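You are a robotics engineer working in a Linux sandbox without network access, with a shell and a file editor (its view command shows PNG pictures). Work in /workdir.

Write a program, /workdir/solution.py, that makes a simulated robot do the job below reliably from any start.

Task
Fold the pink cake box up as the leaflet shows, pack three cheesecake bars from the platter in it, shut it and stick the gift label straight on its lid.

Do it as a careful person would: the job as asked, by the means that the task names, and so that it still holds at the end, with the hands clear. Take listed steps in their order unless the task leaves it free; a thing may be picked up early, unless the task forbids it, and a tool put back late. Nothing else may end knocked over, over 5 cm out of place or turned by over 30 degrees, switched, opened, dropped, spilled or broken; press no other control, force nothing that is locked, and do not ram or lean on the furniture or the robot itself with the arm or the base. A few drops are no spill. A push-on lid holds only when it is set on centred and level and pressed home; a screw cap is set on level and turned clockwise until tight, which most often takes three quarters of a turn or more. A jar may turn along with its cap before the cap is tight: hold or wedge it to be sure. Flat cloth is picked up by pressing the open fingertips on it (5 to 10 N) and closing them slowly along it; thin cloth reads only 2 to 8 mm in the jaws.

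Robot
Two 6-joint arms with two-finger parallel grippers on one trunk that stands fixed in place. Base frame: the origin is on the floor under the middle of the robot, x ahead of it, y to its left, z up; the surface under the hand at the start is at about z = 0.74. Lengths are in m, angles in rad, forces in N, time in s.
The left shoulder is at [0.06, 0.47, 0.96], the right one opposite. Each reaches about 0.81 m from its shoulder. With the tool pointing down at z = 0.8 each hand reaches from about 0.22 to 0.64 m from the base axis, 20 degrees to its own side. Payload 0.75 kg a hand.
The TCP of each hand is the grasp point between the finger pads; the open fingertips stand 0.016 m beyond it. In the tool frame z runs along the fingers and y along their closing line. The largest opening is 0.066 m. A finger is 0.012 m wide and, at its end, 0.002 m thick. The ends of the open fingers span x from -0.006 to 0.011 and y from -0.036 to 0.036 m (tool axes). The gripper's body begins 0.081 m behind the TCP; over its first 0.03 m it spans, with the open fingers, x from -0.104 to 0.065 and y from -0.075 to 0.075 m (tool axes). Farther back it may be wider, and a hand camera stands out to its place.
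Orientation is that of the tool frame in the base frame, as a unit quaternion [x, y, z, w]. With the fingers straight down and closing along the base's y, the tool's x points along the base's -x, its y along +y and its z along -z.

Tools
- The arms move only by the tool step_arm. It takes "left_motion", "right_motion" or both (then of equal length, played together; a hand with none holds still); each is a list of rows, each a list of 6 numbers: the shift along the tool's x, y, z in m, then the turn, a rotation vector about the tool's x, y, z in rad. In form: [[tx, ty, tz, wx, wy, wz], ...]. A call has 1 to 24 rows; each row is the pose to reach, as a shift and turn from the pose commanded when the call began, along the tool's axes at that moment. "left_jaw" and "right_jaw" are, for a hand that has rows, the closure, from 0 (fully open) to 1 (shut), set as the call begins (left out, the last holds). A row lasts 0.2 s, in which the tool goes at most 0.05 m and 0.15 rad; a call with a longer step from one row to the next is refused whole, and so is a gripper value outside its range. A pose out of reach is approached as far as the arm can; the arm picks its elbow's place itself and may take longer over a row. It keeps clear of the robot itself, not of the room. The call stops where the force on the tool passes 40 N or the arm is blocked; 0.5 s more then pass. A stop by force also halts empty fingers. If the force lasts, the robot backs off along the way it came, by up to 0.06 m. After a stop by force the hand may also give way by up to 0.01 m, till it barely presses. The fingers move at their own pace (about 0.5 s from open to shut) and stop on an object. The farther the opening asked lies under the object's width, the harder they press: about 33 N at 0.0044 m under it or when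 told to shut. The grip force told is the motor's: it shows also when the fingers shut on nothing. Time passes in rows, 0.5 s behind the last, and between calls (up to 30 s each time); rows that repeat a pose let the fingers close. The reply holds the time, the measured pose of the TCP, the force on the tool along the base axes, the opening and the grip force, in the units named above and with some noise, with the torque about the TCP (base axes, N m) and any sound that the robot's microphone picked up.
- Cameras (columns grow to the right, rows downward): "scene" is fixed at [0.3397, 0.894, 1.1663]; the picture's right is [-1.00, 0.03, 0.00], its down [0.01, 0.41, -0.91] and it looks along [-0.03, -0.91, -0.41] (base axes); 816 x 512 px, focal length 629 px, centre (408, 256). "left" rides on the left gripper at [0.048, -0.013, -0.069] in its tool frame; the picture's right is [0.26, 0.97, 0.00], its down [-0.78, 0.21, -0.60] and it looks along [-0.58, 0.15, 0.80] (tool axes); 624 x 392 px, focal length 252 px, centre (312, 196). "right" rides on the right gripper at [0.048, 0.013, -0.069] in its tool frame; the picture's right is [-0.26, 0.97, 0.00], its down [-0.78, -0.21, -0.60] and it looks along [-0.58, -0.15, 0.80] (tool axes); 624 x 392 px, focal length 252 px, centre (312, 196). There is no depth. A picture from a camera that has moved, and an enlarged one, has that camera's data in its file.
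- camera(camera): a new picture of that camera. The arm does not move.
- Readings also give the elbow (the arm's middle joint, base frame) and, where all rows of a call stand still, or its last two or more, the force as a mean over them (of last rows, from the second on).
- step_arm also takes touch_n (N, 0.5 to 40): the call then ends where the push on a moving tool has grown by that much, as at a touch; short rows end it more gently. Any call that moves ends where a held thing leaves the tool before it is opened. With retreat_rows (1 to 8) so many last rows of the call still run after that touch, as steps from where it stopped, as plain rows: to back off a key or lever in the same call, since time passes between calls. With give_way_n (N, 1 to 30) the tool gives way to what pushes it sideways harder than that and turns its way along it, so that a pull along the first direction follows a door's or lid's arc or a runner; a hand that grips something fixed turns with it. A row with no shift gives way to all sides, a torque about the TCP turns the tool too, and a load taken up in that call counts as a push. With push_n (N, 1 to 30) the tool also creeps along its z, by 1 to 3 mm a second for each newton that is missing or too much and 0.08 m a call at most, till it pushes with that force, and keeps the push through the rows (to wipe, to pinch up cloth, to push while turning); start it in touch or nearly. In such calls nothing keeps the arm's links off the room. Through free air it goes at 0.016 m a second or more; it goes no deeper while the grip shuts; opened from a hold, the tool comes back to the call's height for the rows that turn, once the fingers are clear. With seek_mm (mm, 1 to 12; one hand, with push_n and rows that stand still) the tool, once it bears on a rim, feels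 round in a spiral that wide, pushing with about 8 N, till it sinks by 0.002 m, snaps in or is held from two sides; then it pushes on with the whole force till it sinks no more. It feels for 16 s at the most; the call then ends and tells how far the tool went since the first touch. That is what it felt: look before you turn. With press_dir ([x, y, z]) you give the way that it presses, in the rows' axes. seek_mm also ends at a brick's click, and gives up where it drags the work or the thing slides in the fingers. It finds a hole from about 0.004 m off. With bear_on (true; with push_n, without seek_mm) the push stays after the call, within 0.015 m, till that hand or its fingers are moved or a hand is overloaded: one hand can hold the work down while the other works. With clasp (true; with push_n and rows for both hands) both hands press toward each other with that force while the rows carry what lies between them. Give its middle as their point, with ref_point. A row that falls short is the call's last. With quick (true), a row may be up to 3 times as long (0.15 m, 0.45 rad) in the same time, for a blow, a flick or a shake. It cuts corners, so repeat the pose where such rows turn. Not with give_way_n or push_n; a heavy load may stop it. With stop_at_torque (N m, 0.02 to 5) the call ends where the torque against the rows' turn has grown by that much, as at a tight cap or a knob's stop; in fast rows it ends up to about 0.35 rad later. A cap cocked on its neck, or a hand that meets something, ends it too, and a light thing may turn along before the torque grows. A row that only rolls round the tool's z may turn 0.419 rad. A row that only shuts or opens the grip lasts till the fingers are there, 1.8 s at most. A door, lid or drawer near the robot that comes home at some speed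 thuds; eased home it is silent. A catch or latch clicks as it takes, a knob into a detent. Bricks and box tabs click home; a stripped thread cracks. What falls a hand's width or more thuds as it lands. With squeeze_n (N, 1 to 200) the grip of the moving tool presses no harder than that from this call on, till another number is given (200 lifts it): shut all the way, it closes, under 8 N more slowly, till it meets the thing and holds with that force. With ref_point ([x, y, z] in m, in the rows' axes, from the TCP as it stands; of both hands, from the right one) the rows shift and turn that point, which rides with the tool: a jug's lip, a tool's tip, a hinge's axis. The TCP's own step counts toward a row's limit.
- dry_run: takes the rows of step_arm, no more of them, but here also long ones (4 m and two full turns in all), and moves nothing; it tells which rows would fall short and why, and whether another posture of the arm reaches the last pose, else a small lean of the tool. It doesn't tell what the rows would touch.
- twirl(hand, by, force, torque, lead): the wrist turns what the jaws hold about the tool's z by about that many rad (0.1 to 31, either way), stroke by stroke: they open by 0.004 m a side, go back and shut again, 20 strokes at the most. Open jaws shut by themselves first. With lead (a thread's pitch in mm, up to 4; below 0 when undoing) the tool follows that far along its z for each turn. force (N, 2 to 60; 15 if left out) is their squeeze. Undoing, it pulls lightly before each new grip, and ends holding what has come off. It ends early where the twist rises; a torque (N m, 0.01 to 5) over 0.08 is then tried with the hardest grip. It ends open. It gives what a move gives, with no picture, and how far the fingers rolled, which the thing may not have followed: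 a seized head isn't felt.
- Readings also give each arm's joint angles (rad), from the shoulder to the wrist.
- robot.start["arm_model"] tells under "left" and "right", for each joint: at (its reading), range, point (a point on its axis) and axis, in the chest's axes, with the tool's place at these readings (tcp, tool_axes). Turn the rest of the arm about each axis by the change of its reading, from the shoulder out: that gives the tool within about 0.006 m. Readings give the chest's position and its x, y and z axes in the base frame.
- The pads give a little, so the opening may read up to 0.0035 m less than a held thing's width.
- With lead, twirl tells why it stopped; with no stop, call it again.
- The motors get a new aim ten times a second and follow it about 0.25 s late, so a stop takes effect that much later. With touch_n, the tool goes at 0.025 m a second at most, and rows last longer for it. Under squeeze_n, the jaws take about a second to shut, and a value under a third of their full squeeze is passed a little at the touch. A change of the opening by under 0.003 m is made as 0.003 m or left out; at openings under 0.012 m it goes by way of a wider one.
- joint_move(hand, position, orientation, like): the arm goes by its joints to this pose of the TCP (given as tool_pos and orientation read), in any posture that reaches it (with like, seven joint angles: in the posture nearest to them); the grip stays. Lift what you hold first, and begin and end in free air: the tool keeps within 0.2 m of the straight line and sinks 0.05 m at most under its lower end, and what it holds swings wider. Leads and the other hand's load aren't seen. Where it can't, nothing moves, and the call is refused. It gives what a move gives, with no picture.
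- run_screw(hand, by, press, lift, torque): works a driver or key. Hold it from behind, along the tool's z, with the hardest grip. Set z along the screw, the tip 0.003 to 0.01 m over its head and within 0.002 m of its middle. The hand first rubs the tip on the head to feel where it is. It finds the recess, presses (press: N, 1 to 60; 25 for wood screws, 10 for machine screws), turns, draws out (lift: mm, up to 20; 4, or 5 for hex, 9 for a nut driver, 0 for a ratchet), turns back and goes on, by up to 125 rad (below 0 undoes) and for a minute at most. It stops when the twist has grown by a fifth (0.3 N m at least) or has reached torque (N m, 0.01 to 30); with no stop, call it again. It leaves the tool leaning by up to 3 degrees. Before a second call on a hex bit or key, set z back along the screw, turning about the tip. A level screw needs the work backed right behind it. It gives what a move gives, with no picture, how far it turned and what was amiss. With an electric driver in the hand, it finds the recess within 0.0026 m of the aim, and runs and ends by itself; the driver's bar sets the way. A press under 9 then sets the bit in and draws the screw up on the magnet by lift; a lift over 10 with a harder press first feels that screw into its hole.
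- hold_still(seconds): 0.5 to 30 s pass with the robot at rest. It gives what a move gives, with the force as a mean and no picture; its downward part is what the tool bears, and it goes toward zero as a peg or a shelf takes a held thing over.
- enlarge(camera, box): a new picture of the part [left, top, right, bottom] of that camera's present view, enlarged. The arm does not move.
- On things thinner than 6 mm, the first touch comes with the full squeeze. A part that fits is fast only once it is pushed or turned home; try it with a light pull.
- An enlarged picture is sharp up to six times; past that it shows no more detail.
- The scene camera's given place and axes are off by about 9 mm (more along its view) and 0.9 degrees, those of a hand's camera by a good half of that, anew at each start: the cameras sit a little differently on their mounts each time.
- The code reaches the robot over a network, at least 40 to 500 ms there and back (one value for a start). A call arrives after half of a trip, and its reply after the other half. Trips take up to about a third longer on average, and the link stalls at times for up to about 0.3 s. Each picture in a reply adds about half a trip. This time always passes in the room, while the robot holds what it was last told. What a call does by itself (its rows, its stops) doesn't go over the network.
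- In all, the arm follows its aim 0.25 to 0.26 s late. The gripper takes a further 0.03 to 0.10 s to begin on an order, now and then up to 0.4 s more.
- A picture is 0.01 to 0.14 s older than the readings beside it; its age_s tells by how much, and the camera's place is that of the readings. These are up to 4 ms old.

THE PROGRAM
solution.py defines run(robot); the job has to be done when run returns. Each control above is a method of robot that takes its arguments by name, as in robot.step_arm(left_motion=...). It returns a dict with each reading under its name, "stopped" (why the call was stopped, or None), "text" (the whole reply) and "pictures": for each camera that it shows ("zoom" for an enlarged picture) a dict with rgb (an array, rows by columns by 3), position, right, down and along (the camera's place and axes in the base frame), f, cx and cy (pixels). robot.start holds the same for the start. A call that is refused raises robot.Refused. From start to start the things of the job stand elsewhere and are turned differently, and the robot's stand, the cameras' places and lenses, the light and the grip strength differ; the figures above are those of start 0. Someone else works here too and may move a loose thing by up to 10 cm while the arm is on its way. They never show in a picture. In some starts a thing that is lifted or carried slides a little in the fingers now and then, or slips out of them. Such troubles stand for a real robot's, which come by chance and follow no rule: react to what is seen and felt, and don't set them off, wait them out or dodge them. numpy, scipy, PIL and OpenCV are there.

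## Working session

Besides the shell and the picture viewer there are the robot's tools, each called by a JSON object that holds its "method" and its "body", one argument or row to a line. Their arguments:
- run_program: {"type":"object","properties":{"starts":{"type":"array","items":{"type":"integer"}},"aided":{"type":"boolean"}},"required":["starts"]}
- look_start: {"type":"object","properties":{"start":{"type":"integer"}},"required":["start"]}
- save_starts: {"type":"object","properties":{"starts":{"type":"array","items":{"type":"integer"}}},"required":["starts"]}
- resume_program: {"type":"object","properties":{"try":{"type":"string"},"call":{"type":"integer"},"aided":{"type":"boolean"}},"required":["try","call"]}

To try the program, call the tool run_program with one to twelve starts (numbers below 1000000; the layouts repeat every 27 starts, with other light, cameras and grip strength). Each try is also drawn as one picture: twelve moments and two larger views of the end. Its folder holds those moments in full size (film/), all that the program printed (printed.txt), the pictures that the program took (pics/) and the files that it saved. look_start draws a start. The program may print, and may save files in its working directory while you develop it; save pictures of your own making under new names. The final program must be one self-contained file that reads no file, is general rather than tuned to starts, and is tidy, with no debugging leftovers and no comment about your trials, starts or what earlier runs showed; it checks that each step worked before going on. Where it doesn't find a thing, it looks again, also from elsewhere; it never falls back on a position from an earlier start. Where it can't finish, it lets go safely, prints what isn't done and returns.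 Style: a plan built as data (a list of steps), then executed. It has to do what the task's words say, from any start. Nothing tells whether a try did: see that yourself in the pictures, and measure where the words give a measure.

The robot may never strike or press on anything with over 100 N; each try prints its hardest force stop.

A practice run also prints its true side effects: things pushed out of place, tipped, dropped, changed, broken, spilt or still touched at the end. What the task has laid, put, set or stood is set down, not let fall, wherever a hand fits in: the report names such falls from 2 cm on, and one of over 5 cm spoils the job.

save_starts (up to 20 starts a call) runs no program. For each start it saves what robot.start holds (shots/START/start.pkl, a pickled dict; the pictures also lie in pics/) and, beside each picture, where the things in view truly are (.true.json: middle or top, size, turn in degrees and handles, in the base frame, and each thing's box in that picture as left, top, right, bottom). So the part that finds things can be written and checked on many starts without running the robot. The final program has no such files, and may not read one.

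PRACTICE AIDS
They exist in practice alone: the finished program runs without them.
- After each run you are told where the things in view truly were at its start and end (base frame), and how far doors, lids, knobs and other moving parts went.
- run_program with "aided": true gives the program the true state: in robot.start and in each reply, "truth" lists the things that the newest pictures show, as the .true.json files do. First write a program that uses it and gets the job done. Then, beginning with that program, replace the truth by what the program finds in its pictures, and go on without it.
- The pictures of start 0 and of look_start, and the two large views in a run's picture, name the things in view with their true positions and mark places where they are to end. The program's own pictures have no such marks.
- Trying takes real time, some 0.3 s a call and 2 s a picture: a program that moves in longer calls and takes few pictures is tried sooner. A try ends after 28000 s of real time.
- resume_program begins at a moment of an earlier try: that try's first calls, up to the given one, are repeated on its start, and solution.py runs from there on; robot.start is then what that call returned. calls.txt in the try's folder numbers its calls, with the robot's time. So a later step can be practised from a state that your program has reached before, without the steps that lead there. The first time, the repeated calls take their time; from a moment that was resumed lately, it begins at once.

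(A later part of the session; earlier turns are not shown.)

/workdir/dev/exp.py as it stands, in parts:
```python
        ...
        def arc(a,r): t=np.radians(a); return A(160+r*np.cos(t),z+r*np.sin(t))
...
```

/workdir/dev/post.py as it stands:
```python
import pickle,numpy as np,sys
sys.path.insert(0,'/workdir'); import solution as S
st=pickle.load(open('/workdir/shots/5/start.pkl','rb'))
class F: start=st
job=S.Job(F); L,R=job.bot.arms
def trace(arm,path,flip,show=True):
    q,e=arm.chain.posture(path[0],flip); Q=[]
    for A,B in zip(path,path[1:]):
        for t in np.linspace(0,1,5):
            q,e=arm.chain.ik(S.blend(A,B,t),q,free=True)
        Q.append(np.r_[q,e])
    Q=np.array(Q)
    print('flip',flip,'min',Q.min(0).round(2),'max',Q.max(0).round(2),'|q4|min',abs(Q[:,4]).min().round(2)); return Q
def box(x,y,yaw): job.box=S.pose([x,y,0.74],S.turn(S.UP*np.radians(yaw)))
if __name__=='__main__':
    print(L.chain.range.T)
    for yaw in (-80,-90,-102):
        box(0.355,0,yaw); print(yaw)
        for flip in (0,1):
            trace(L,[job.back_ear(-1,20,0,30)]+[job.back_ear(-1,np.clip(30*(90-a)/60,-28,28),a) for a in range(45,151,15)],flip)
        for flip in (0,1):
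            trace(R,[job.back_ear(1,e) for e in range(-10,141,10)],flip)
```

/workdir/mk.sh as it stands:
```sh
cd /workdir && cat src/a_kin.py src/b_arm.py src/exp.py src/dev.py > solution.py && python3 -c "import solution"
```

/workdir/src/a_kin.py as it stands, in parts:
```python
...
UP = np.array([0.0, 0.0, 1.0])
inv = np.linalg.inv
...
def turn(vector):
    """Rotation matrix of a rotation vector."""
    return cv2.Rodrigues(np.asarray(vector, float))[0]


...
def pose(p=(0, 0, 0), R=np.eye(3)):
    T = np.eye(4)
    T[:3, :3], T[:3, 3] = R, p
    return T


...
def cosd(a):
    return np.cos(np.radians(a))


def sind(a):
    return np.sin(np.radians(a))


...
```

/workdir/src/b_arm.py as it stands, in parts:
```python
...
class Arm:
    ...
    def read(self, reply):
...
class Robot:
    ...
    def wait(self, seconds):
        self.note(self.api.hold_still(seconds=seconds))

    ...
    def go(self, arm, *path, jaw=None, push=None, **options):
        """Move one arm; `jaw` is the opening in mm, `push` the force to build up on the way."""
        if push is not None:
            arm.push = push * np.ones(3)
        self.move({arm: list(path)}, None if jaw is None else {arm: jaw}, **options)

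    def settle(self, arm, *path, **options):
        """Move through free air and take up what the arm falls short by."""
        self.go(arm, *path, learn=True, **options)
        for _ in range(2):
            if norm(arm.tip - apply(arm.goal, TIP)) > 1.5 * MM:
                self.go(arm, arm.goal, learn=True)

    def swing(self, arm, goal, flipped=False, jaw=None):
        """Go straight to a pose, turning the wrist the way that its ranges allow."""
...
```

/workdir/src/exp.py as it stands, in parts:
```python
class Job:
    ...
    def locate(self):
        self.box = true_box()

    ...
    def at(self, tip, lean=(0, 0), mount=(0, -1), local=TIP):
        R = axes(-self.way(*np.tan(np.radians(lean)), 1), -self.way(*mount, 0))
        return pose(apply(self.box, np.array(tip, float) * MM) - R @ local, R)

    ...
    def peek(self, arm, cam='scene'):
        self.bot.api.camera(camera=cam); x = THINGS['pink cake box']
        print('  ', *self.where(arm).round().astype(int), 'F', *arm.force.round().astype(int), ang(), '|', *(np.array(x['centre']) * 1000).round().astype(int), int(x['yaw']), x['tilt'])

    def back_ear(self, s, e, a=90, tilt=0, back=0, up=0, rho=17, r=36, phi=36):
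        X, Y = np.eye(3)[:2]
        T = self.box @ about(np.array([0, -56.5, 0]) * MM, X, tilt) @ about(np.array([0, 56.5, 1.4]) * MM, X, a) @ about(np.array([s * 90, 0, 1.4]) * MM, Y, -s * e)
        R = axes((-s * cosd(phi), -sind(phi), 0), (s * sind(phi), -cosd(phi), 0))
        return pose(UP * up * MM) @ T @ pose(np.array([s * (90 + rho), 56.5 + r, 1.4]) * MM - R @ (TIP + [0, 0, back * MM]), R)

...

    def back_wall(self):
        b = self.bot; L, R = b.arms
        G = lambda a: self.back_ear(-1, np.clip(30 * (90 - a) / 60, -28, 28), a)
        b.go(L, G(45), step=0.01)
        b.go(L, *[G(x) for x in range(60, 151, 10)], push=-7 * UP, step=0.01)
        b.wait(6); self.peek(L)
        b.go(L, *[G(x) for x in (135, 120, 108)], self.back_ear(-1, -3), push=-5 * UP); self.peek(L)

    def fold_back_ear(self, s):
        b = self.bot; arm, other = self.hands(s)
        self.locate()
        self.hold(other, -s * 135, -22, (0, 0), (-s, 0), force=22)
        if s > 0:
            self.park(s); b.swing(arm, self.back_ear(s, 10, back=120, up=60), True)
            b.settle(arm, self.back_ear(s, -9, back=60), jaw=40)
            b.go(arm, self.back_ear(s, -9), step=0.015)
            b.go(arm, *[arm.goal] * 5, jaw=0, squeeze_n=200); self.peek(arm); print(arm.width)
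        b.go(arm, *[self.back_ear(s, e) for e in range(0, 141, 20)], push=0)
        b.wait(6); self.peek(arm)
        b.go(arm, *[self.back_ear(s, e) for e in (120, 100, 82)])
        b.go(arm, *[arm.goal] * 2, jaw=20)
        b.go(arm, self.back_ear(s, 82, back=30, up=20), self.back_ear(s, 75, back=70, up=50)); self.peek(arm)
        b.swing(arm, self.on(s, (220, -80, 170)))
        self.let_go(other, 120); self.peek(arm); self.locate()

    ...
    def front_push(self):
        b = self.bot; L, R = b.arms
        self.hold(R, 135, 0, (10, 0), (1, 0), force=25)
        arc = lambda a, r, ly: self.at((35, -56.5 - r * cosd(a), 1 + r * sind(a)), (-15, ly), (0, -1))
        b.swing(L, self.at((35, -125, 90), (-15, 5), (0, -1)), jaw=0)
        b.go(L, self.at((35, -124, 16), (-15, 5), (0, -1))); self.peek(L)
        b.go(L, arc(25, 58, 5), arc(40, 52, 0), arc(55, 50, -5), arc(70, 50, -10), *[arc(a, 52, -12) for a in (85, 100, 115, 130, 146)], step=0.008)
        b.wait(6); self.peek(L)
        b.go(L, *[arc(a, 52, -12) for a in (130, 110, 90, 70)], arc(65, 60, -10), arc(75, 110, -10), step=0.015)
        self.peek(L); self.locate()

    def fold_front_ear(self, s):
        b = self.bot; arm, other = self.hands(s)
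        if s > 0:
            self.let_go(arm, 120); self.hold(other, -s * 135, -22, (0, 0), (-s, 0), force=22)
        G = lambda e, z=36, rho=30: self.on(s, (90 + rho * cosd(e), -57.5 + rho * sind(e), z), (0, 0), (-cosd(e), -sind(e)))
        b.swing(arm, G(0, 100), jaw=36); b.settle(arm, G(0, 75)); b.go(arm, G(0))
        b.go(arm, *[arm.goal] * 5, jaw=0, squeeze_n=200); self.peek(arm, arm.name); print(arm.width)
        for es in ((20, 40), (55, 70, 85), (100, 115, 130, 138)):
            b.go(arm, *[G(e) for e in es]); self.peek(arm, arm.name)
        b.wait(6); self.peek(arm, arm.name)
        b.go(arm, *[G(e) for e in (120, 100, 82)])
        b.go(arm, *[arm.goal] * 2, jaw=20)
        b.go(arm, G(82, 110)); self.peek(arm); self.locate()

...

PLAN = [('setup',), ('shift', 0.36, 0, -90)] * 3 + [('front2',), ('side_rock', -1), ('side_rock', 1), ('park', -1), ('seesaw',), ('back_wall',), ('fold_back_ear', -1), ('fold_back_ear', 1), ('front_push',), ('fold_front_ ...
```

View /tmp/m.png

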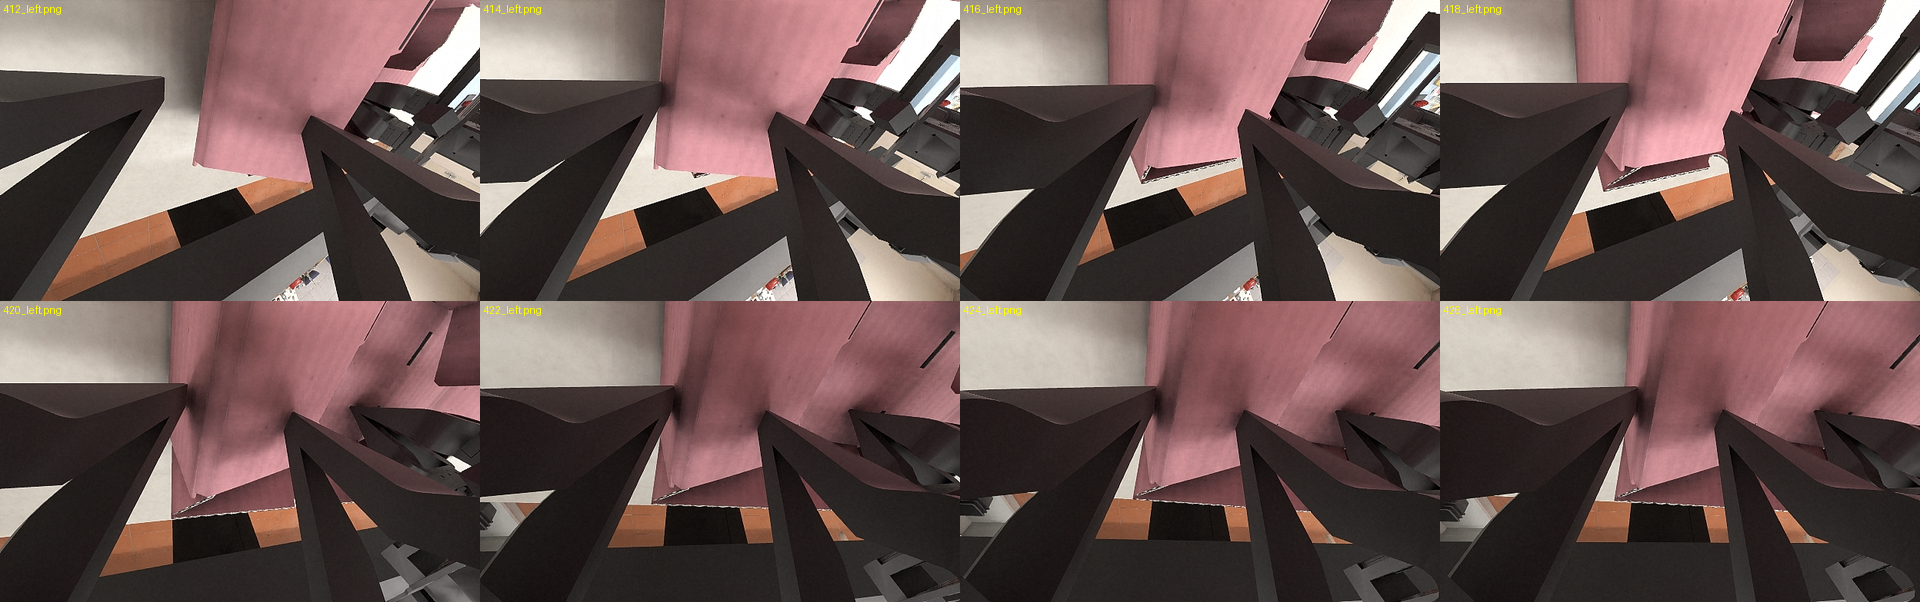

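```bash
cd /workdir; cat runs/038_start5/printed.txt | cut -c1-200; echo; cat runs/039_start5/printed.txt | cut -c1-200
```

```text
resume /workdir/ck/249.40_0.4557_0.2800.pkl /workdir/ck/249.40_0.4558_0.2801.pkl
   -109 35 30 F 3 -1 5 BW=147 FW=36 LBE=-28 LIW=22 LOW=3 RIW=22 | 369 3 746 -90 3
   -111 65 38 F -1 1 3 BW=92 FW=36 LIW=22 LOW=3 RIW=22 | 371 2 749 -92 4
== call 157 t=267 next 12:fold_back_ear | BW=92 FW=36 LIW=22 LOW=3 RIW=22 | ([0.371, 0.002, 0.749], -92.0, 4)
  hold [135.7 -22.5   3.5] [ 0.33049482  1.23676698 22.78763568]
   -103 47 38 F 0 -2 -2 BW=90 LBE=40 LIW=21 RBE=-10 RIW=22 | 375 1 742 -93 0
   -87 40 39 F 1 -2 0 BW=90 LBE=85 LIW=21 RBE=-10 RIW=22 | 376 1 742 -93 0
   -69 43 39 F -2 -3 4 BW=90 LBE=137 L=-2 RBE=-10 RIW=22 | 372 2 741 -92 0
   -69 43 39 F -1 -2 3 BW=90 LBE=138 L=-2 RBE=-10 RIW=22 | 372 2 741 -92 0
   -115 -1 145 F 1 -1 -2 FW=36 LBE=77 RBE=-10 RIW=22 | 375 1 742 -93 0
   -252 -27 161 F 0 0 -1 LIW=21 RBE=-10 RIW=22 | 374 1 742 -93 0
== call 191 t=318 next 13:fold_back_ear | LIW=21 RBE=-10 RIW=22 | ([0.374, 0.001, 0.742], -93.0, 0)
  hold [-136.   -22.6    4. ] [ 0.96146643 -0.02839431 24.98325416]
   106 60 36 F -2 -3 2 BW=90 LBE=77 LIW=21 RBE=-8 RIW=22 | 374 1 742 -93 0
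0.0018
   103 45 36 F 2 2 -3 LBE=77 LIW=21 RBE=41 RIW=22 | 373 1 742 -93 0
   93 38 35 F 1 0 1 BW=89 LBE=77 LIW=21 RBE=85 | 373 1 742 -93 0
   77 43 35 F 0 -3 2 BW=89 LBE=77 LIW=21 L=-11 RBE=139 | 372 0 742 -93 0
   77 43 35 F -2 -1 2 BW=89 LBE=77 LIW=21 L=-11 RBE=139 | 372 0 741 -93 0
   113 -8 142 F 0 2 -2 LBE=77 LIW=21 RBE=82 | 372 0 742 -93 0
   TEXT 228 step_arm ["right hand out of reach, approached as far as the arm can: row 5 (row 5: the arm can't take that pose from this posture; short by 0.017 m and 0.087 rad)"]
Traceback (most recent call last):
  File "solution.py", line 543, in run
    getattr(job, name)(*args)
    ~~~~~~~~~~~~~~~~~~^^^^^^^
  File "solution.py", line 414, in fold_back_ear
    b.go(arm, self.back_ear(s, 35, back=150, up=70)); self.park(s)
    ~~~~^^^^^^^^^^^^^^^^^^^^^^^^^^^^^^^^^^^^^^^^^^^^
  File "solution.py", line 258, in go
    self.move({arm: list(path)}, None if jaw is None else {arm: jaw}, **options)
    ~~~~~~~~~^^^^^^^^^^^^^^^^^^^^^^^^^^^^^^^^^^^^^^^^^^^^^^^^^^^^^^^^^^^^^^^^^^^
  File "solution.py", line 246, in move
    raise Trouble(f'a move fell short: {reply["stopped"] or "out of reach"}')
<run_path>.Trouble: a move fell short: out of reach

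resume /workdir/ck/317.90_0.3471_0.3443.pkl /workdir/ck/317.90_0.3472_0.3445.pkl
  hold [-134.9  -23.     3.9] [ 1.2877484   0.70632037 22.56267809]
   106 59 36 F -1 -2 2 LBE=77 LIW=21 RBE=-8 RIW=22 | 374 1 742 -93 0
0.0018
   77 42 36 F -1 -3 2 BW=89 LBE=77 L=-11 RBE=140 RIW=22 | 372 0 742 -93 0
   110 -15 127 F 0 3 0 LBE=77 LIW=21 RBE=82 | 372 0 742 -93 0
   221 -83 170 F 0 1 -1 FW=37 LBE=77 LIW=21 RIW=22 | 372 0 742 -93 0
== call 232 t=391 next 14:front_push | FW=37 LBE=77 LIW=21 RIW=22 | ([0.372, 0.0, 0.742], -93.0, 0)
  hold [138.4  -2.5   4.1] [-2.41363494 -2.63782311 23.55460383]
   37 -126 20 F -1 0 0 BW=85 FW=37 LBE=77 RBE=82 RIW=22 | 372 1 741 -93 0
   44 -24 36 F -6 4 4 BW=85 FW=140 LBE=77 LFE=-7 RBE=82 RFE=-7 RIW=22 | 373 1 741 -94 0
   34 -86 108 F -1 0 -1 BW=85 FW=82 LBE=77 RBE=82 RIW=22 | 373 1 741 -94 0
== call 250 t=436 next 15:fold_front_ear | BW=85 FW=82 LBE=77 RBE=82 RIW=22 | ([0.373, 0.001, 0.741], -94.0, 0)
   -122 -57 35 F 0 0 5 FW=89 LBE=77 LIW=21 RBE=82 RIW=22 | 373 1 741 -93 0
0.0018
   -114 -35 35 F 0 1 -1 FW=89 LBE=77 LFE=40 LIW=21 RBE=82 RIW=22 | 373 1 742 -93 0
   -91 -23 37 F 0 0 -1 FW=89 LBE=77 LFE=84 LIW=21 RBE=82 RIW=22 | 373 1 742 -93 0
   -64 -35 37 F 1 -1 0 BW=85 FW=88 LBE=77 LFE=136 RBE=82 RIW=22 | 372 1 742 -93 0
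   -64 -35 37 F 1 0 0 BW=85 FW=88 LBE=77 LFE=136 RBE=82 RIW=22 | 372 1 742 -93 0
   -96 -27 108 F 0 0 0 FW=82 LBE=77 LFE=80 LIW=21 RBE=82 RIW=22 | 372 1 741 -93 0
== call 269 t=466 next 16:fold_front_ear | FW=82 LBE=77 LFE=80 LIW=21 RBE=82 RIW=22 | ([0.372, 0.001, 0.741], -93.0, 0)
  hold [-138.5  -23.7    3.9] [ 1.2257164  -1.13378087 19.40920299]
   119 -57 36 F 1 0 5 BW=85 FW=89 LBE=77 LFE=80 LIW=21 RBE=82 RIW=22 | 372 1 742 -93 0
0.0019
   113 -39 36 F -3 -2 2 BW=85 FW=90 LBE=77 LFE=80 LIW=21 RBE=82 RFE=39 RIW=22 | 372 1 742 -93 0
   93 -28 36 F -3 -5 3 BW=85 FW=90 LBE=77 LFE=80 LIW=21 RBE=82 RFE=84 RIW=22 | 372 1 742 -93 0
   70 -33 37 F -2 -6 6 BW=84 FW=87 LBE=77 LFE=80 LIW=21 RBE=82 RFE=132 RIW=22 | 374 2 742 -92 0
   70 -33 37 F -2 -6 6 BW=84 FW=86 LBE=77 LFE=80 LIW=21 RBE=82 RFE=132 RIW=22 | 375 3 742 -92 0
   95 -26 109 F 0 0 -1 FW=82 LBE=77 LFE=80 LIW=21 RBE=82 RFE=77 | 375 3 742 -92 0
== call 299 t=518 next 17:lift_side | FW=82 LBE=77 LFE=80 LIW=21 RBE=82 RFE=77 | ([0.375, 0.003, 0.742], -92.0, 0)
  hold [ 46.  -24.6   5.4] [-1.96003432 -3.32369134 23.7089596 ]
   -188 -7 33 F -2 6 2 BW=84 FW=81 LBE=77 LFE=80 LIW=37 LWT=4 RBE=82 RFE=62 | 375 2 741 -92 0
   -155 -5 42 F -1 4 2 BW=84 FW=81 LBE=77 LFE=80 LIW=70 LWT=10 RBE=82 RFE=62 | 375 2 741 -92 0
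   -162 -5 41 F 2 -2 0 BW=84 FW=81 LBE=77 LFE=80 LIW=78 LOW=2 RBE=82 RFE=62 | 375 2 741 -92 0
0.0018
   -137 -5 76 F -1 2 0 BW=84 FW=81 LBE=77 LFE=80 LIW=68 LOW=34 RBE=82 RFE=62 | 375 2 741 -92 0
   -113 -5 97 F -2 4 0 BW=81 FW=80 LBE=82 LFE=82 LIW=47 LOW=60 RBE=82 RFE=62 | 375 2 741 -92 0
   -83 -4 106 F -2 4 3 BW=80 FW=79 LBE=89 LFE=88 LIW=25 LOW=86 RBE=82 RFE=62 | 375 2 741 -92 0
   -109 -10 138 F 0 -1 0 BW=80 FW=79 LFE=80 LIW=41 RBE=82 RFE=62 | 375 2 741 -92 0
== call 332 t=570 next 18:roll | BW=80 FW=79 LFE=80 LIW=41 RBE=82 RFE=62 | ([0.375, 0.002, 0.741], -92.0, 0)
   -140 -8 88 F -1 1 1 BW=80 FW=79 LBE=81 LFE=80 LIW=48 LWT=2 RBE=82 RFE=62 | 375 2 741 -92 0
   -125 -6 92 F -2 3 1 BW=79 FW=78 LBE=82 LFE=82 LIW=51 LWT=3 RBE=82 RFE=62 | 375 2 741 -92 0
   -113 -7 92 F -1 4 1 BW=79 FW=77 LBE=86 LFE=85 LIW=56 LWT=4 RBE=82 RFE=62 | 375 2 741 -92 0
   -80 -6 69 F -1 3 2 BW=79 FW=77 LBE=90 LFE=90 LIW=85 LOW=90 LWT=12 RBE=82 RFE=62 | 375 2 741 -92 0
   -76 -7 49 F -1 0 2 BW=79 FW=77 LBE=90 LFE=90 LIW=109 LWT=11 RBE=82 RFE=62 | 375 2 741 -92 0
   -76 -9 33 F 0 -1 3 BW=79 FW=77 LBE=90 LFE=90 LIW=129 LWT=11 RBE=82 RFE=62 | 375 2 741 -92 0
   -78 -9 30 F -3 -1 7 BW=79 FW=78 LBE=90 LFE=90 LIW=125 LOW=90 LWT=27 RBE=82 RFE=62 | 375 3 741 -92 0
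   -84 -9 29 F 0 -2 6 BW=79 FW=78 LBE=90 LFE=90 LIW=124 LOW=90 LWT=42 RBE=82 RFE=62 | 375 3 741 -92 0
0.0166
   -83 -9 30 F 0 -1 1 BW=80 FW=79 LBE=90 LFE=90 LIW=120 LOW=90 LWT=36 RBE=82 RFE=62 | 375 3 741 -92 0
== call 353 t=590 next 19:end | BW=80 FW=79 LBE=90 LFE=90 LIW=120 LOW=90 LWT=36 RBE=82 RFE=62 | ([0.375, 0.003, 0.741], -92.0, 0)
```

```bash
cd /workdir; python3 - <<'E'
s=open('src/exp.py').read()
s=s.replace("""        b.go(L, *[G(x) for x in range(60, 151, 10)], push=-7 * UP, step=0.01)
        b.wait(6); self.peek(L)
""","""        b.go(L, *[G(x) for x in range(60, 151, 10)], G(156), push=-9 * UP, step=0.01); self.peek(L)
        b.wait(12); self.peek(L)
""")
s=s.replace("""        b.go(arm, *[self.back_ear(s, e) for e in (120, 100, 82)])
        b.go(arm, *[arm.goal] * 2, jaw=20)
        b.go(arm, self.back_ear(s, 82, back=30, up=20), self.back_ear(s, 75, back=70, up=50)); self.peek(arm)
""","""        b.go(arm, *[self.back_ear(s, e) for e in (120, 100, 92)]); self.peek(arm)
        b.go(arm, *[arm.goal] * 2, jaw=24); self.peek(arm)
        b.go(arm, self.back_ear(s, 88, back=30, up=20), self.back_ear(s, 85, back=70, up=50)); self.peek(arm)
""")
s=s.replace("(85, 100, 115, 130, 146)], step=0.008)\n        b.wait(6)","(85, 100, 115, 130, 145, 160)], step=0.008, push=-4 * UP); self.peek(L)\n        b.wait(12)")
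s=s.replace("arc(65, 60, -10), arc(75, 110, -10), step=0.015)","arc(65, 60, -10), arc(75, 110, -10), step=0.015, push=0)")
s=s.replace("""        for es in ((20, 40), (55, 70, 85), (100, 115, 130, 138)):
            b.go(arm, *[G(e) for e in es]); self.peek(arm, arm.name)
        b.wait(6); self.peek(arm, arm.name)
        b.go(arm, *[G(e) for e in (120, 100, 82)])
        b.go(arm, *[arm.goal] * 2, jaw=20)
        b.go(arm, G(82, 110))""","""        b.go(arm, *[G(e) for e in (20, 40, 55, 70, 85, 100, 115, 130, 144)])
        b.wait(8); self.peek(arm, arm.name)
        b.go(arm, *[G(e) for e in (120, 100, 90)])
        b.go(arm, *[arm.goal] * 2, jaw=24)
        b.go(arm, G(88, 110))""")
s=s.replace("('fold_front_ear', 1), ('lift_side', -1), ('crease_top', -1), ('roll', -1)]","('fold_front_ear', 1), ('lift_side', -1), ('crease_top', -1)]#, ('roll', -1)]")
open('src/exp.py','w').write(s)
E
sh mk.sh; python3 chk.py | tail -18
```

```text
   LOW right b.go(arm, *[A(pivot, w, x) for x in np.linspace(a - 9, a, 3)], push=-0 0.022
side_rock [-1]
side_rock [1]
park [-1]
seesaw []
back_wall []
   LOW left b.go(L, G(45), step=0.01) 0.023
   LOW left b.go(L, *[G(x) for x in range(60, 151, 10)], G(156), push=-9 * UP, ste 0.007
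   LOW left b.go(L, *[G(x) for x in (135, 120, 108)], self.back_ear(-1, -3), push= 0.012
fold_back_ear [-1]
fold_back_ear [1]
front_push []
fold_front_ear [-1]
   UNREACH left b.go(arm, *[G(e) for e in (20, 40, 55, 70, 85, 100, 115, 130, 144)]) [0.32  0.066 0.776] 0.003 [ 1.    0.65  1.52  0.    0.97 -3.05]
fold_front_ear [1]
   UNREACH right b.go(arm, *[G(e) for e in (20, 40, 55, 70, 85, 100, 115, 130, 144)]) [ 0.32  -0.066  0.776] 0.003 [ 1.    0.65  1.52  0.    0.97 -3.05]
lift_side [-1]
crease_top [-1]
```

```bash
cd /workdir; sed -i 's/115, 130, 144)\])/115, 130, 140)])/' src/exp.py; sh mk.sh; python3 chk.py | tail -6
```

```text
fold_back_ear [1]
front_push []
fold_front_ear [-1]
fold_front_ear [1]
lift_side [-1]
crease_top [-1]
```

{"method": "resume_program", "body": {
  "try": "runs/037_start5",
  "call": 150,
  "aided": true
}}

```text
start 5: the program crashed; ended at 360 s after 58 calls; force stops 0; side effects: cakebox right back ear is still touched; cakebox left side is still touched; picture: runs/049_start5/film.png
truly, at the start (base frame, m): pink cake box middle [0.286, 0.003, 0.741], turned -90.0 degrees; cheesecake bar middle [0.465, 0.371, 0.758], turned 20.0 degrees; pink cake box inside top [0.29, 0.003, 0.743], turned -90.0 degrees; cheesecake bar middle [0.493, 0.299, 0.758], turned 25.0 degrees; cheesecake bar middle [0.436, 0.444, 0.758], turned 24.0 degrees; gift label middle [0.562, -0.331, 0.815], turned -124.0 degrees; platter middle [0.465, 0.371, 0.743], turned 22.0 degrees; pink cake box right outer wall middle [0.287, -0.122, 0.741], turned to -0.0 degrees (shut 90.0, open 0.0); pink cake box right wall top middle [0.287, -0.157, 0.741], turned to 0.0 degrees (shut 90.0, open 0.0); pink cake box right front ear middle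 [0.2, -0.112, 0.741], turned to -0.0 degrees (shut 90.0, open 0.0); pink cake box front wall middle [0.199, 0.003, 0.741], turned to -0.0 degrees (shut 90.0, open 0.0); pink cake box right back ear middle [0.373, -0.111, 0.741], turned to 0.0 degrees (shut 90.0, open 0.0); pink cake box back wall middle [0.374, 0.004, 0.741], turned to -0.0 degrees (shut 90.0, open 0.0); pink cake box right inner wall middle [0.287, -0.191, 0.741], turned to 0.0 degrees (shut 90.0, open 0.0); pink cake box right lid wing middle [0.462, -0.101, 0.741], turned to 0.0 degrees (shut 90.0, open 0.0); pink cake box left outer wall middle [0.286, 0.128, 0.741], turned to -0.0 degrees (shut 90.0, open 0.0)
truly, at the end (base frame, m): pink cake box middle [0.379, 0.003, 0.741], turned -92.0 degrees; cheesecake bar middle [0.465, 0.371, 0.758], turned 20.0 degrees; pink cake box inside top [0.383, 0.003, 0.743], turned -92.0 degrees; cheesecake bar middle [0.493, 0.299, 0.758], turned 25.0 degrees; cheesecake bar middle [0.436, 0.444, 0.758], turned 24.0 degrees; gift label middle [0.562, -0.331, 0.815], turned -124.0 degrees; pink cake box right back ear middle [0.437, -0.114, 0.772], turned to -8.7 degrees (shut 90.0, open 0.0); pink cake box left outer wall middle [0.383, 0.128, 0.741], turned to -0.1 degrees (shut 90.0, open 0.0); pink cake box left wall top middle [0.384, 0.162, 0.741], turned to 1.2 degrees (shut 90.0, open 0.0); pink cake box left inner wall middle [0.385, 0.195, 0.752], turned to 18.1 degrees (shut 90.0, open 0.0); pink cake box left front ear middle [0.302, 0.12, 0.76], turned to 1.1 degrees (shut 90.0, open 0.0); pink cake box left back ear middle [0.415, 0.096, 0.772], turned to 80.7 degrees (shut 90.0, open 0.0); pink cake box right outer wall middle [0.376, -0.122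, 0.742], turned to 0.0 degrees (shut 90.0, open 0.0); pink cake box right wall top middle [0.375, -0.157, 0.742], turned to 1.2 degrees (shut 90.0, open 0.0); pink cake box right inner wall middle [0.374, -0.189, 0.754], turned to 22.2 degrees (shut 90.0, open 0.0); pink cake box back wall middle [0.437, 0.001, 0.773], turned to 88.3 degrees (shut 90.0, open 0.0)
truly, parts that move: pink cake box right outer wall turns from 90 (shut) to 0 (open) degrees: -0 at the start, -7.9 to 0.6 on the way, 0 at the end; pink cake box right wall top turns from 90 (shut) to 0 (open) degrees: 0 at the start, -0.7 to 1.4 on the way, 1.2 at the end; pink cake box right front ear turns from 90 (shut) to 0 (open) degrees: -0 at the start, -0 to 0.1 on the way, 0 at the end; pink cake box front wall turns from 90 (shut) to 0 (open) degrees: -0 at the start, -0 to 84.9 on the way, 36.6 at the end; pink cake box right back ear turns from 90 (shut) to 0 (open) degrees: 0 at the start, -12.8 to 0.1 on the way, -8.7 at the end; pink cake box back wall turns from 90 (shut) to 0 (open) degrees: -0 at the start, -0.4 to 147.5 on the way, 88.3 at the end; pink cake box right inner wall turns from 90 (shut) to 0 (open) degrees: 0 at the start, 0 to 47.4 on the way, 22.2 at the end; pink cake box right lid wing turns from 90 (shut) to 0 (open) degrees: 0 at the start, 0 to 0.5 on the way, 0.5 at the end
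resume /workdir/ck/249.40_0.4557_0.2800.pkl /workdir/ck/249.40_0.4558_0.2801.pkl
   -110 36 30 F 0 3 14 BW=144 FW=36 LBE=-19 LIW=19 | 371 3 741 -89 0
   -110 35 29 F 2 1 12 BW=148 FW=36 LBE=-26 LIW=18 LOW=4 RIW=22 | 370 3 748 -90 4
   -112 67 39 F -1 0 4 BW=92 LIW=18 LOW=3 LWT=3 RIW=22 | 373 1 757 -92 7
== call 158 t=274 next 12:fold_back_ear | BW=92 LIW=18 LOW=3 LWT=3 RIW=22 | ([0.373, 0.001, 0.757], -92.0, 7)
  hold [134.6 -23.2   3.6] [ 0.76654198  0.46997633 21.75836063]
   -72 44 38 F -2 -2 2 BW=90 LBE=138 L=-3 RBE=-13 RIW=22 | 377 5 742 -91 0
   -88 39 37 F -2 -1 0 BW=91 LBE=93 RBE=-13 RIW=22 | 380 4 742 -92 0
   -93 43 36 F 1 -2 -2 BW=87 LBE=81 RBE=-13 RIW=22 | 380 4 742 -92 0
   -99 -15 128 F 1 -1 -1 LBE=81 RBE=-13 RIW=22 | 380 4 742 -92 0
   -220 -78 171 F 0 0 -2 FW=37 RBE=-13 RIW=22 | 379 3 742 -92 0
== call 184 t=316 next 13:fold_back_ear | FW=37 RBE=-13 RIW=22 | ([0.379, 0.003, 0.742], -92.0, 0)
  hold [-134.4  -22.3    4.1] [ 0.68269575  0.74004847 20.78411509]
   107 61 38 F -4 -3 2 LBE=81 LIW=18 RBE=-9 RIW=22 | 379 3 741 -92 0
0.0019
Traceback (most recent call last):
  File "solution.py", line 554, in run
    getattr(job, name)(*args)
    ~~~~~~~~~~~~~~~~~~^^^^^^^
  File "solution.py", line 408, in fold_back_ear
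    b.go(arm, *[self.back_ear(s, e) for e in range(0, 141, 20)], push=0)
    ~~~~^^^^^^^^^^^^^^^^^^^^^^^^^^^^^^^^^^^^^^^^^^^^^^^^^^^^^^^^^^^^^^^^
  File "solution.py", line 258, in go
    self.move({arm: list(path)}, None if jaw is None else {arm: jaw}, **options)
    ~~~~~~~~~^^^^^^^^^^^^^^^^^^^^^^^^^^^^^^^^^^^^^^^^^^^^^^^^^^^^^^^^^^^^^^^^^^^
  File "solution.py", line 233, in move
    plans = {arm: arm.lead(path) for arm, path in paths.items()}
                  ~~~~~~~~^^^^^^
  File "solution.py", line 183, in lead
    raise Trouble(f'the {self.name} arm cannot reach {T[:3, 3].round(3)}')
<run_path>.Trouble: the right arm cannot reach [ 0.415 -0.067  0.79 ]
```

```bash
cd /workdir; cat > /tmp/t.py <<'E'
import sys; sys.path.insert(0,'/workdir/dev')
from post import *
for X in (0.33,0.355,0.38):
  for yaw in (-80,-90,-100):
    box(X,0,yaw)
    for flip in (1,):
        print(X,yaw,end=' '); trace(R,[job.back_ear(1,e) for e in range(-10,141,10)],flip)
box(0.38,0,-92); Q=trace(R,[job.back_ear(1,e) for e in range(-10,141,10)],1); print(Q.round(2))
print(R.chain.range.T)
E
python3 /tmp/t.py
```

```text
0.33 -80 flip 1 min [ 0.5   0.56  1.05 -1.77 -1.5  -0.96  0.  ] max [ 1.23  1.05  2.17  2.27 -0.53  0.83  0.  ] |q4|min 0.53
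0.33 -90 flip 1 min [ 0.53  0.54  0.93 -1.49 -1.66 -0.91  0.  ] max [ 1.25  1.11  2.24  2.35 -0.58  0.67  0.  ] |q4|min 0.58
0.33 -100 flip 1 min [ 0.59  0.51  0.79 -1.14 -1.81 -0.85  0.  ] max [ 1.28  1.17  2.3   2.43 -0.62  0.47  0.  ] |q4|min 0.62
0.355 -80 flip 1 min [ 0.47  0.59  0.97 -1.83 -1.5  -1.02  0.  ] max [ 1.18  1.09  2.1   2.25 -0.49  0.9   0.  ] |q4|min 0.49
0.355 -90 flip 1 min [ 0.5   0.56  0.83 -1.58 -1.66 -0.97  0.  ] max [ 1.2   1.15  2.17  2.33 -0.53  0.75  0.  ] |q4|min 0.53
0.355 -100 flip 1 min [ 0.55  0.54  0.67 -1.24 -1.83 -0.92  0.  ] max [ 1.22  1.23  2.24  2.4  -0.58  0.56  0.  ] |q4|min 0.58
0.38 -80 flip 1 min [ 0.45  0.61  0.87 -1.89 -1.5  -1.08  0.  ] max [ 1.13  1.13  2.03  2.24 -0.45  0.97  0.  ] |q4|min 0.45
0.38 -90 flip 1 min [ 0.47  0.59  0.71 -1.66 -1.68 -1.04  0.  ] max [ 1.15  1.21  2.1   2.3  -0.49  0.83  0.  ] |q4|min 0.49
0.38 -100 flip 1 min [ 0.52  0.56  0.48 -1.34 -1.88 -1.02  0.  ] max [ 1.17  1.32  2.17  2.36 -0.54  0.65  0.  ] |q4|min 0.54
flip 1 min [ 0.48  0.58  0.67 -1.6  -1.72 -1.03  0.  ] max [ 1.16  1.23  2.12  2.32 -0.5   0.8   0.  ] |q4|min 0.5
[[ 0.48  0.7   1.82 -1.6  -0.78  0.8   0.  ]
 [ 0.52  0.65  1.94 -1.32 -0.67  0.68  0.  ]
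 [ 0.59  0.61  2.03 -0.98 -0.58  0.51  0.  ]
 [ 0.67  0.59  2.09 -0.57 -0.52  0.3   0.  ]
 [ 0.77  0.58  2.12 -0.12 -0.5   0.06  0.  ]
 [ 0.86  0.58  2.11  0.33 -0.51 -0.18  0.  ]
 [ 0.95  0.6   2.07  0.77 -0.55 -0.4   0.  ]
 [ 1.03  0.63  1.99  1.15 -0.62 -0.6   0.  ]
 [ 1.08  0.67  1.89  1.46 -0.72 -0.74  0.  ]
 [ 1.12  0.72  1.76  1.71 -0.84 -0.85  0.  ]
 [ 1.15  0.79  1.61  1.9  -0.99 -0.91  0.  ]
 [ 1.16  0.87  1.43  2.05 -1.15 -0.95  0.  ]
 [ 1.15  0.96  1.23  2.17 -1.32 -0.98  0.  ]
 [ 1.14  1.07  0.99  2.26 -1.5  -1.    0.  ]
 [ 1.12  1.23  0.67  2.32 -1.72 -1.03  0.  ]]
[[-3.05433 -1.81514  0.03491 -3.05433 -1.8326  -3.05433]
 [ 3.05433  1.22173  3.10669  3.05433  2.19911  3.05433]]
```

```bash
cd /workdir; python3 - <<'E'
s=open('src/exp.py').read()
a=s.index("    def back_wall(self):"); b=s.index("    def fold_back_ear")
s=s[:a]+'''    def back_wall(self):
        b = self.bot; L, R = b.arms
        G = lambda a: self.back_ear(-1, np.clip(30 * (90 - a) / 60, -22, 28), a)
        arc = lambda a, up=0, r=50: self.at((45, 56.5 + r * cosd(a), 3 + r * sind(a) + up), (12, 10), (1, 0))
        b.go(L, G(45), step=0.01)
        b.go(L, *[G(x) for x in range(60, 141, 10)], push=-6 * UP, step=0.01); self.peek(L)
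        b.swing(R, self.at((200, 40, 120), (12, 10), (1, 0)), jaw=0)
        b.go(R, self.at((60, 40, 90), (12, 10), (1, 0))); b.settle(R, arc(136, 15)); b.go(R, arc(136), arc(140)); self.peek(R)
        b.go(L, *[L.goal] * 2, jaw=36, push=0); self.peek(R)
        b.go(R, arc(147), arc(154), step=0.005, push=-12 * UP); self.peek(R)
        b.wait(6); self.peek(R)
        b.go(R, arc(147), arc(138), step=0.005, push=-3 * UP); self.peek(R)
        b.go(L, *[L.goal] * 5, jaw=0, push=-4 * UP); self.peek(L); print(L.width)
        b.go(R, arc(138, 20), self.at((60, 40, 90), (12, 10), (1, 0)), self.at((220, 0, 140), (12, 10), (1, 0)), push=0)
        b.go(L, *[G(x) for x in (130, 120, 108)], self.back_ear(-1, -3, 92), push=-3 * UP); self.peek(L)
        self.locate()
        hold = inv(self.box) @ L.goal
        self.box = pose([0.335, 0, 0.74], turn(UP * np.radians(-90)))
        b.go(L, self.box @ hold, step=0.01); self.peek(L)

'''+s[b:]
open('src/exp.py','w').write(s)
E
sh mk.sh; python3 chk.py | tail -14
```

```text
seesaw []
back_wall []
   LOW left b.go(L, G(45), step=0.01) 0.023
   LOW left b.go(L, *[G(x) for x in range(60, 141, 10)], push=-6 * UP, step=0.01); 0.016
   LOW left b.go(L, *[L.goal] * 2, jaw=36, push=0); self.peek(R) 0.016
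   LOW left b.go(L, *[L.goal] * 5, jaw=0, push=-4 * UP); self.peek(L); print(L.wid 0.016
   LOW left b.go(L, *[G(x) for x in (130, 120, 108)], self.back_ear(-1, -3, 92), p 0.021
fold_back_ear [-1]
fold_back_ear [1]
front_push []
fold_front_ear [-1]
fold_front_ear [1]
lift_side [-1]
crease_top [-1]
```

{"method": "resume_program", "body": {
  "try": "runs/037_start5",
  "call": 150,
  "aided": true
}}

```text
start 5: the program crashed; ended at 296 s after 31 calls; force stops 1, the hardest at 42 N; side effects: cakebox left back ear is still touched; cakebox right dust is still touched; picture: runs/050_start5/film.png
truly, at the start (base frame, m): pink cake box middle [0.286, 0.003, 0.741], turned -90.0 degrees; cheesecake bar middle [0.465, 0.371, 0.758], turned 20.0 degrees; pink cake box inside top [0.29, 0.003, 0.743], turned -90.0 degrees; cheesecake bar middle [0.493, 0.299, 0.758], turned 25.0 degrees; cheesecake bar middle [0.436, 0.444, 0.758], turned 24.0 degrees; gift label middle [0.562, -0.331, 0.815], turned -124.0 degrees; platter middle [0.465, 0.371, 0.743], turned 22.0 degrees; pink cake box right outer wall middle [0.287, -0.122, 0.741], turned to -0.0 degrees (shut 90.0, open 0.0); pink cake box right wall top middle [0.287, -0.157, 0.741], turned to 0.0 degrees (shut 90.0, open 0.0); pink cake box right front ear middle [0.2, -0.112, 0.741], turned to -0.0 degrees (shut 90.0, open 0.0); pink cake box front wall middle [0.199, 0.003, 0.741], turned to -0.0 degrees (shut 90.0, open 0.0); pink cake box right back ear middle [0.373, -0.111, 0.741], turned to 0.0 degrees (shut 90.0, open 0.0); pink cake box back wall middle [0.374, 0.004, 0.741], turned to -0.0 degrees (shut 90.0, open 0.0); pink cake box right inner wall middle [0.287, -0.191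, 0.741], turned to 0.0 degrees (shut 90.0, open 0.0); pink cake box right lid wing middle [0.462, -0.101, 0.741], turned to 0.0 degrees (shut 90.0, open 0.0); pink cake box left outer wall middle [0.286, 0.128, 0.741], turned to -0.0 degrees (shut 90.0, open 0.0)
truly, at the end (base frame, m): pink cake box middle [0.347, -0.003, 0.742], turned -84.0 degrees; pink cake box inside top [0.351, -0.002, 0.743], turned -84.0 degrees; cheesecake bar middle [0.493, 0.299, 0.758], turned 25.0 degrees; gift label middle [0.562, -0.331, 0.815], turned -124.0 degrees; pink cake box left back ear middle [0.393, 0.118, 0.772], turned to -9.0 degrees (shut 90.0, open 0.0); pink cake box right back ear middle [0.423, -0.108, 0.772], turned to -21.6 degrees (shut 90.0, open 0.0); pink cake box right outer wall middle [0.361, -0.127, 0.742], turned to 0.6 degrees (shut 90.0, open 0.0); pink cake box left lid wing middle [0.395, 0.108, 0.859], turned to 0.2 degrees (shut 90.0, open 0.0); pink cake box right wall top middle [0.364, -0.162, 0.742], turned to -0.6 degrees (shut 90.0, open 0.0); pink cake box right lid wing middle [0.42, -0.101, 0.859], turned to -6.2 degrees (shut 90.0, open 0.0); pink cake box left outer wall middle [0.334, 0.122, 0.742], turned to 0.8 degrees (shut 90.0, open 0.0); pink cake box right inner wall middle [0.368, -0.193, 0.754], turned to 22.2 degrees (shut 90.0, open 0.0); pink cake box left wall top middle [0.33, 0.156, 0.742], turned to -1.2 degrees (shut 90.0, open 0.0); pink cake box left inner wall middle [0.326, 0.188, 0.754], turned to 21.4 degrees (shut 90.0, open 0.0); pink cake box right front ear middle [0.279, -0.126, 0.759], turned to 0.0 degrees (shut 90.0, open 0.0); pink cake box back wall middle [0.402, 0.003, 0.773], turned to 92.9 degrees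 (shut 90.0, open 0.0)
truly, parts that move: pink cake box right outer wall turns from 90 (shut) to 0 (open) degrees: -0 at the start, -0.1 to 0.6 on the way, 0.6 at the end; pink cake box right wall top turns from 90 (shut) to 0 (open) degrees: 0 at the start, -0.7 to 0 on the way, -0.6 at the end; pink cake box right front ear turns from 90 (shut) to 0 (open) degrees: -0 at the start, -0 to -0 on the way, 0 at the end; pink cake box front wall turns from 90 (shut) to 0 (open) degrees: -0 at the start, -0 to 36.5 on the way, 36.5 at the end; pink cake box right back ear turns from 90 (shut) to 0 (open) degrees: 0 at the start, -46.2 to 0 on the way, -21.6 at the end; pink cake box back wall turns from 90 (shut) to 0 (open) degrees: -0 at the start, -0 to 153.4 on the way, 92.9 at the end; pink cake box right inner wall turns from 90 (shut) to 0 (open) degrees: 0 at the start, 0 to 22.3 on the way, 22.2 at the end; pink cake box right lid wing turns from 90 (shut) to 0 (open) degrees: 0 at the start, -6.2 to 0.1 on the way, -6.2 at the end
resume /workdir/ck/249.40_0.4557_0.2800.pkl /workdir/ck/249.40_0.4558_0.2801.pkl
   -109 38 32 F 2 -1 4 BW=139 FW=36 LBE=-21 LIW=22 RIW=22 | 371 2 742 -89 0
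   44 21 42 F 0 0 2 BW=140 FW=36 LBE=-21 LIW=22 RBE=-9 | 370 3 741 -89 0
   44 21 41 F 0 1 3 BW=140 FW=36 LBE=-13 RBE=-9 | 370 3 741 -89 0
   44 20 36 F 1 2 21 BW=145 FW=36 LBE=-18 RBE=-17 | 370 3 741 -89 0
   44 15 29 F 1 3 12 BW=153 FW=36 LBE=-46 LIW=21 RBE=-46 | 370 3 741 -89 0
   49 23 36 F -1 0 1 BW=142 FW=36 LBE=-22 RBE=-22 | 369 1 741 -90 0
   -109 36 32 F -2 2 3 BW=141 LBE=-22 LIW=21 RBE=-22 | 369 0 741 -90 0
0.0018
   -110 62 38 F -3 1 6 BW=93 LBE=-4 LIW=21 RBE=-22 RIW=22 | 373 -2 743 -89 1
   -115 59 39 F 3 -1 1 BW=93 LBE=-8 LIW=21 RBE=-22 RIW=22 | 348 -3 743 -84 1
== call 177 t=292 next 12:fold_back_ear | BW=93 LBE=-8 LIW=21 RBE=-22 RIW=22 | ([0.348, -0.003, 0.743], -84.0, 1)
   TEXT 181 step_arm ['stops so far: 1, the hardest at 42 N', 'stopped in row 1 (right hand): the force on the tool passed its limit at 42 N (the readings are from after the stop); the commanded pose is now the measured one']
Traceback (most recent call last):
  File "solution.py", line 566, in run
    getattr(job, name)(*args)
    ~~~~~~~~~~~~~~~~~~^^^^^^^
  File "solution.py", line 414, in fold_back_ear
    self.hold(other, -s * 135, -22, (0, 0), (-s, 0), force=22)
    ~~~~~~~~~^^^^^^^^^^^^^^^^^^^^^^^^^^^^^^^^^^^^^^^^^^^^^^^^^
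  File "solution.py", line 308, in hold
    b.settle(arm, self.at((x, y, 15), lean, mount))
    ~~~~~~~~^^^^^^^^^^^^^^^^^^^^^^^^^^^^^^^^^^^^^^^
  File "solution.py", line 265, in settle
    self.go(arm, arm.goal, learn=True)
    ~~~~~~~^^^^^^^^^^^^^^^^^^^^^^^^^^^
  File "solution.py", line 258, in go
    self.move({arm: list(path)}, None if jaw is None else {arm: jaw}, **options)
    ~~~~~~~~~^^^^^^^^^^^^^^^^^^^^^^^^^^^^^^^^^^^^^^^^^^^^^^^^^^^^^^^^^^^^^^^^^^^
  File "solution.py", line 246, in move
    raise Trouble(f'a move fell short: {reply["stopped"] or "out of reach"}')
<run_path>.Trouble: a move fell short: stopped in row 1 (right hand): the force on the tool passed its limit at 42 N (the readings are from after the stop); the commanded pose is now the measured one
```

```bash
cd /workdir; sed -i 's/self.hold(other, -s \* 135, -22, (0, 0), (-s, 0), force=22)/self.hold(other, -s * 138, -25, (0, -10), (-s, 0), force=22)/' src/exp.py; grep -n "s \* 138" src/exp.py; sed -i 's/self.hold(R, 135, 0, (10, 0), (1, 0), force=25)/self.hold(R, 138, 0, (18, 0), (1, 0), force=25)/' src/exp.py; sh mk.sh; python3 chk.py | tail -8
```

```text
135:        self.hold(other, -s * 138, -25, (0, -10), (-s, 0), force=22)
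181:            self.let_go(arm, 120); self.hold(other, -s * 138, -25, (0, -10), (-s, 0), force=22)
   LOW left b.go(L, *[G(x) for x in (130, 120, 108)], self.back_ear(-1, -3, 92), p 0.021
fold_back_ear [-1]
fold_back_ear [1]
front_push []
fold_front_ear [-1]
fold_front_ear [1]
lift_side [-1]
crease_top [-1]
```

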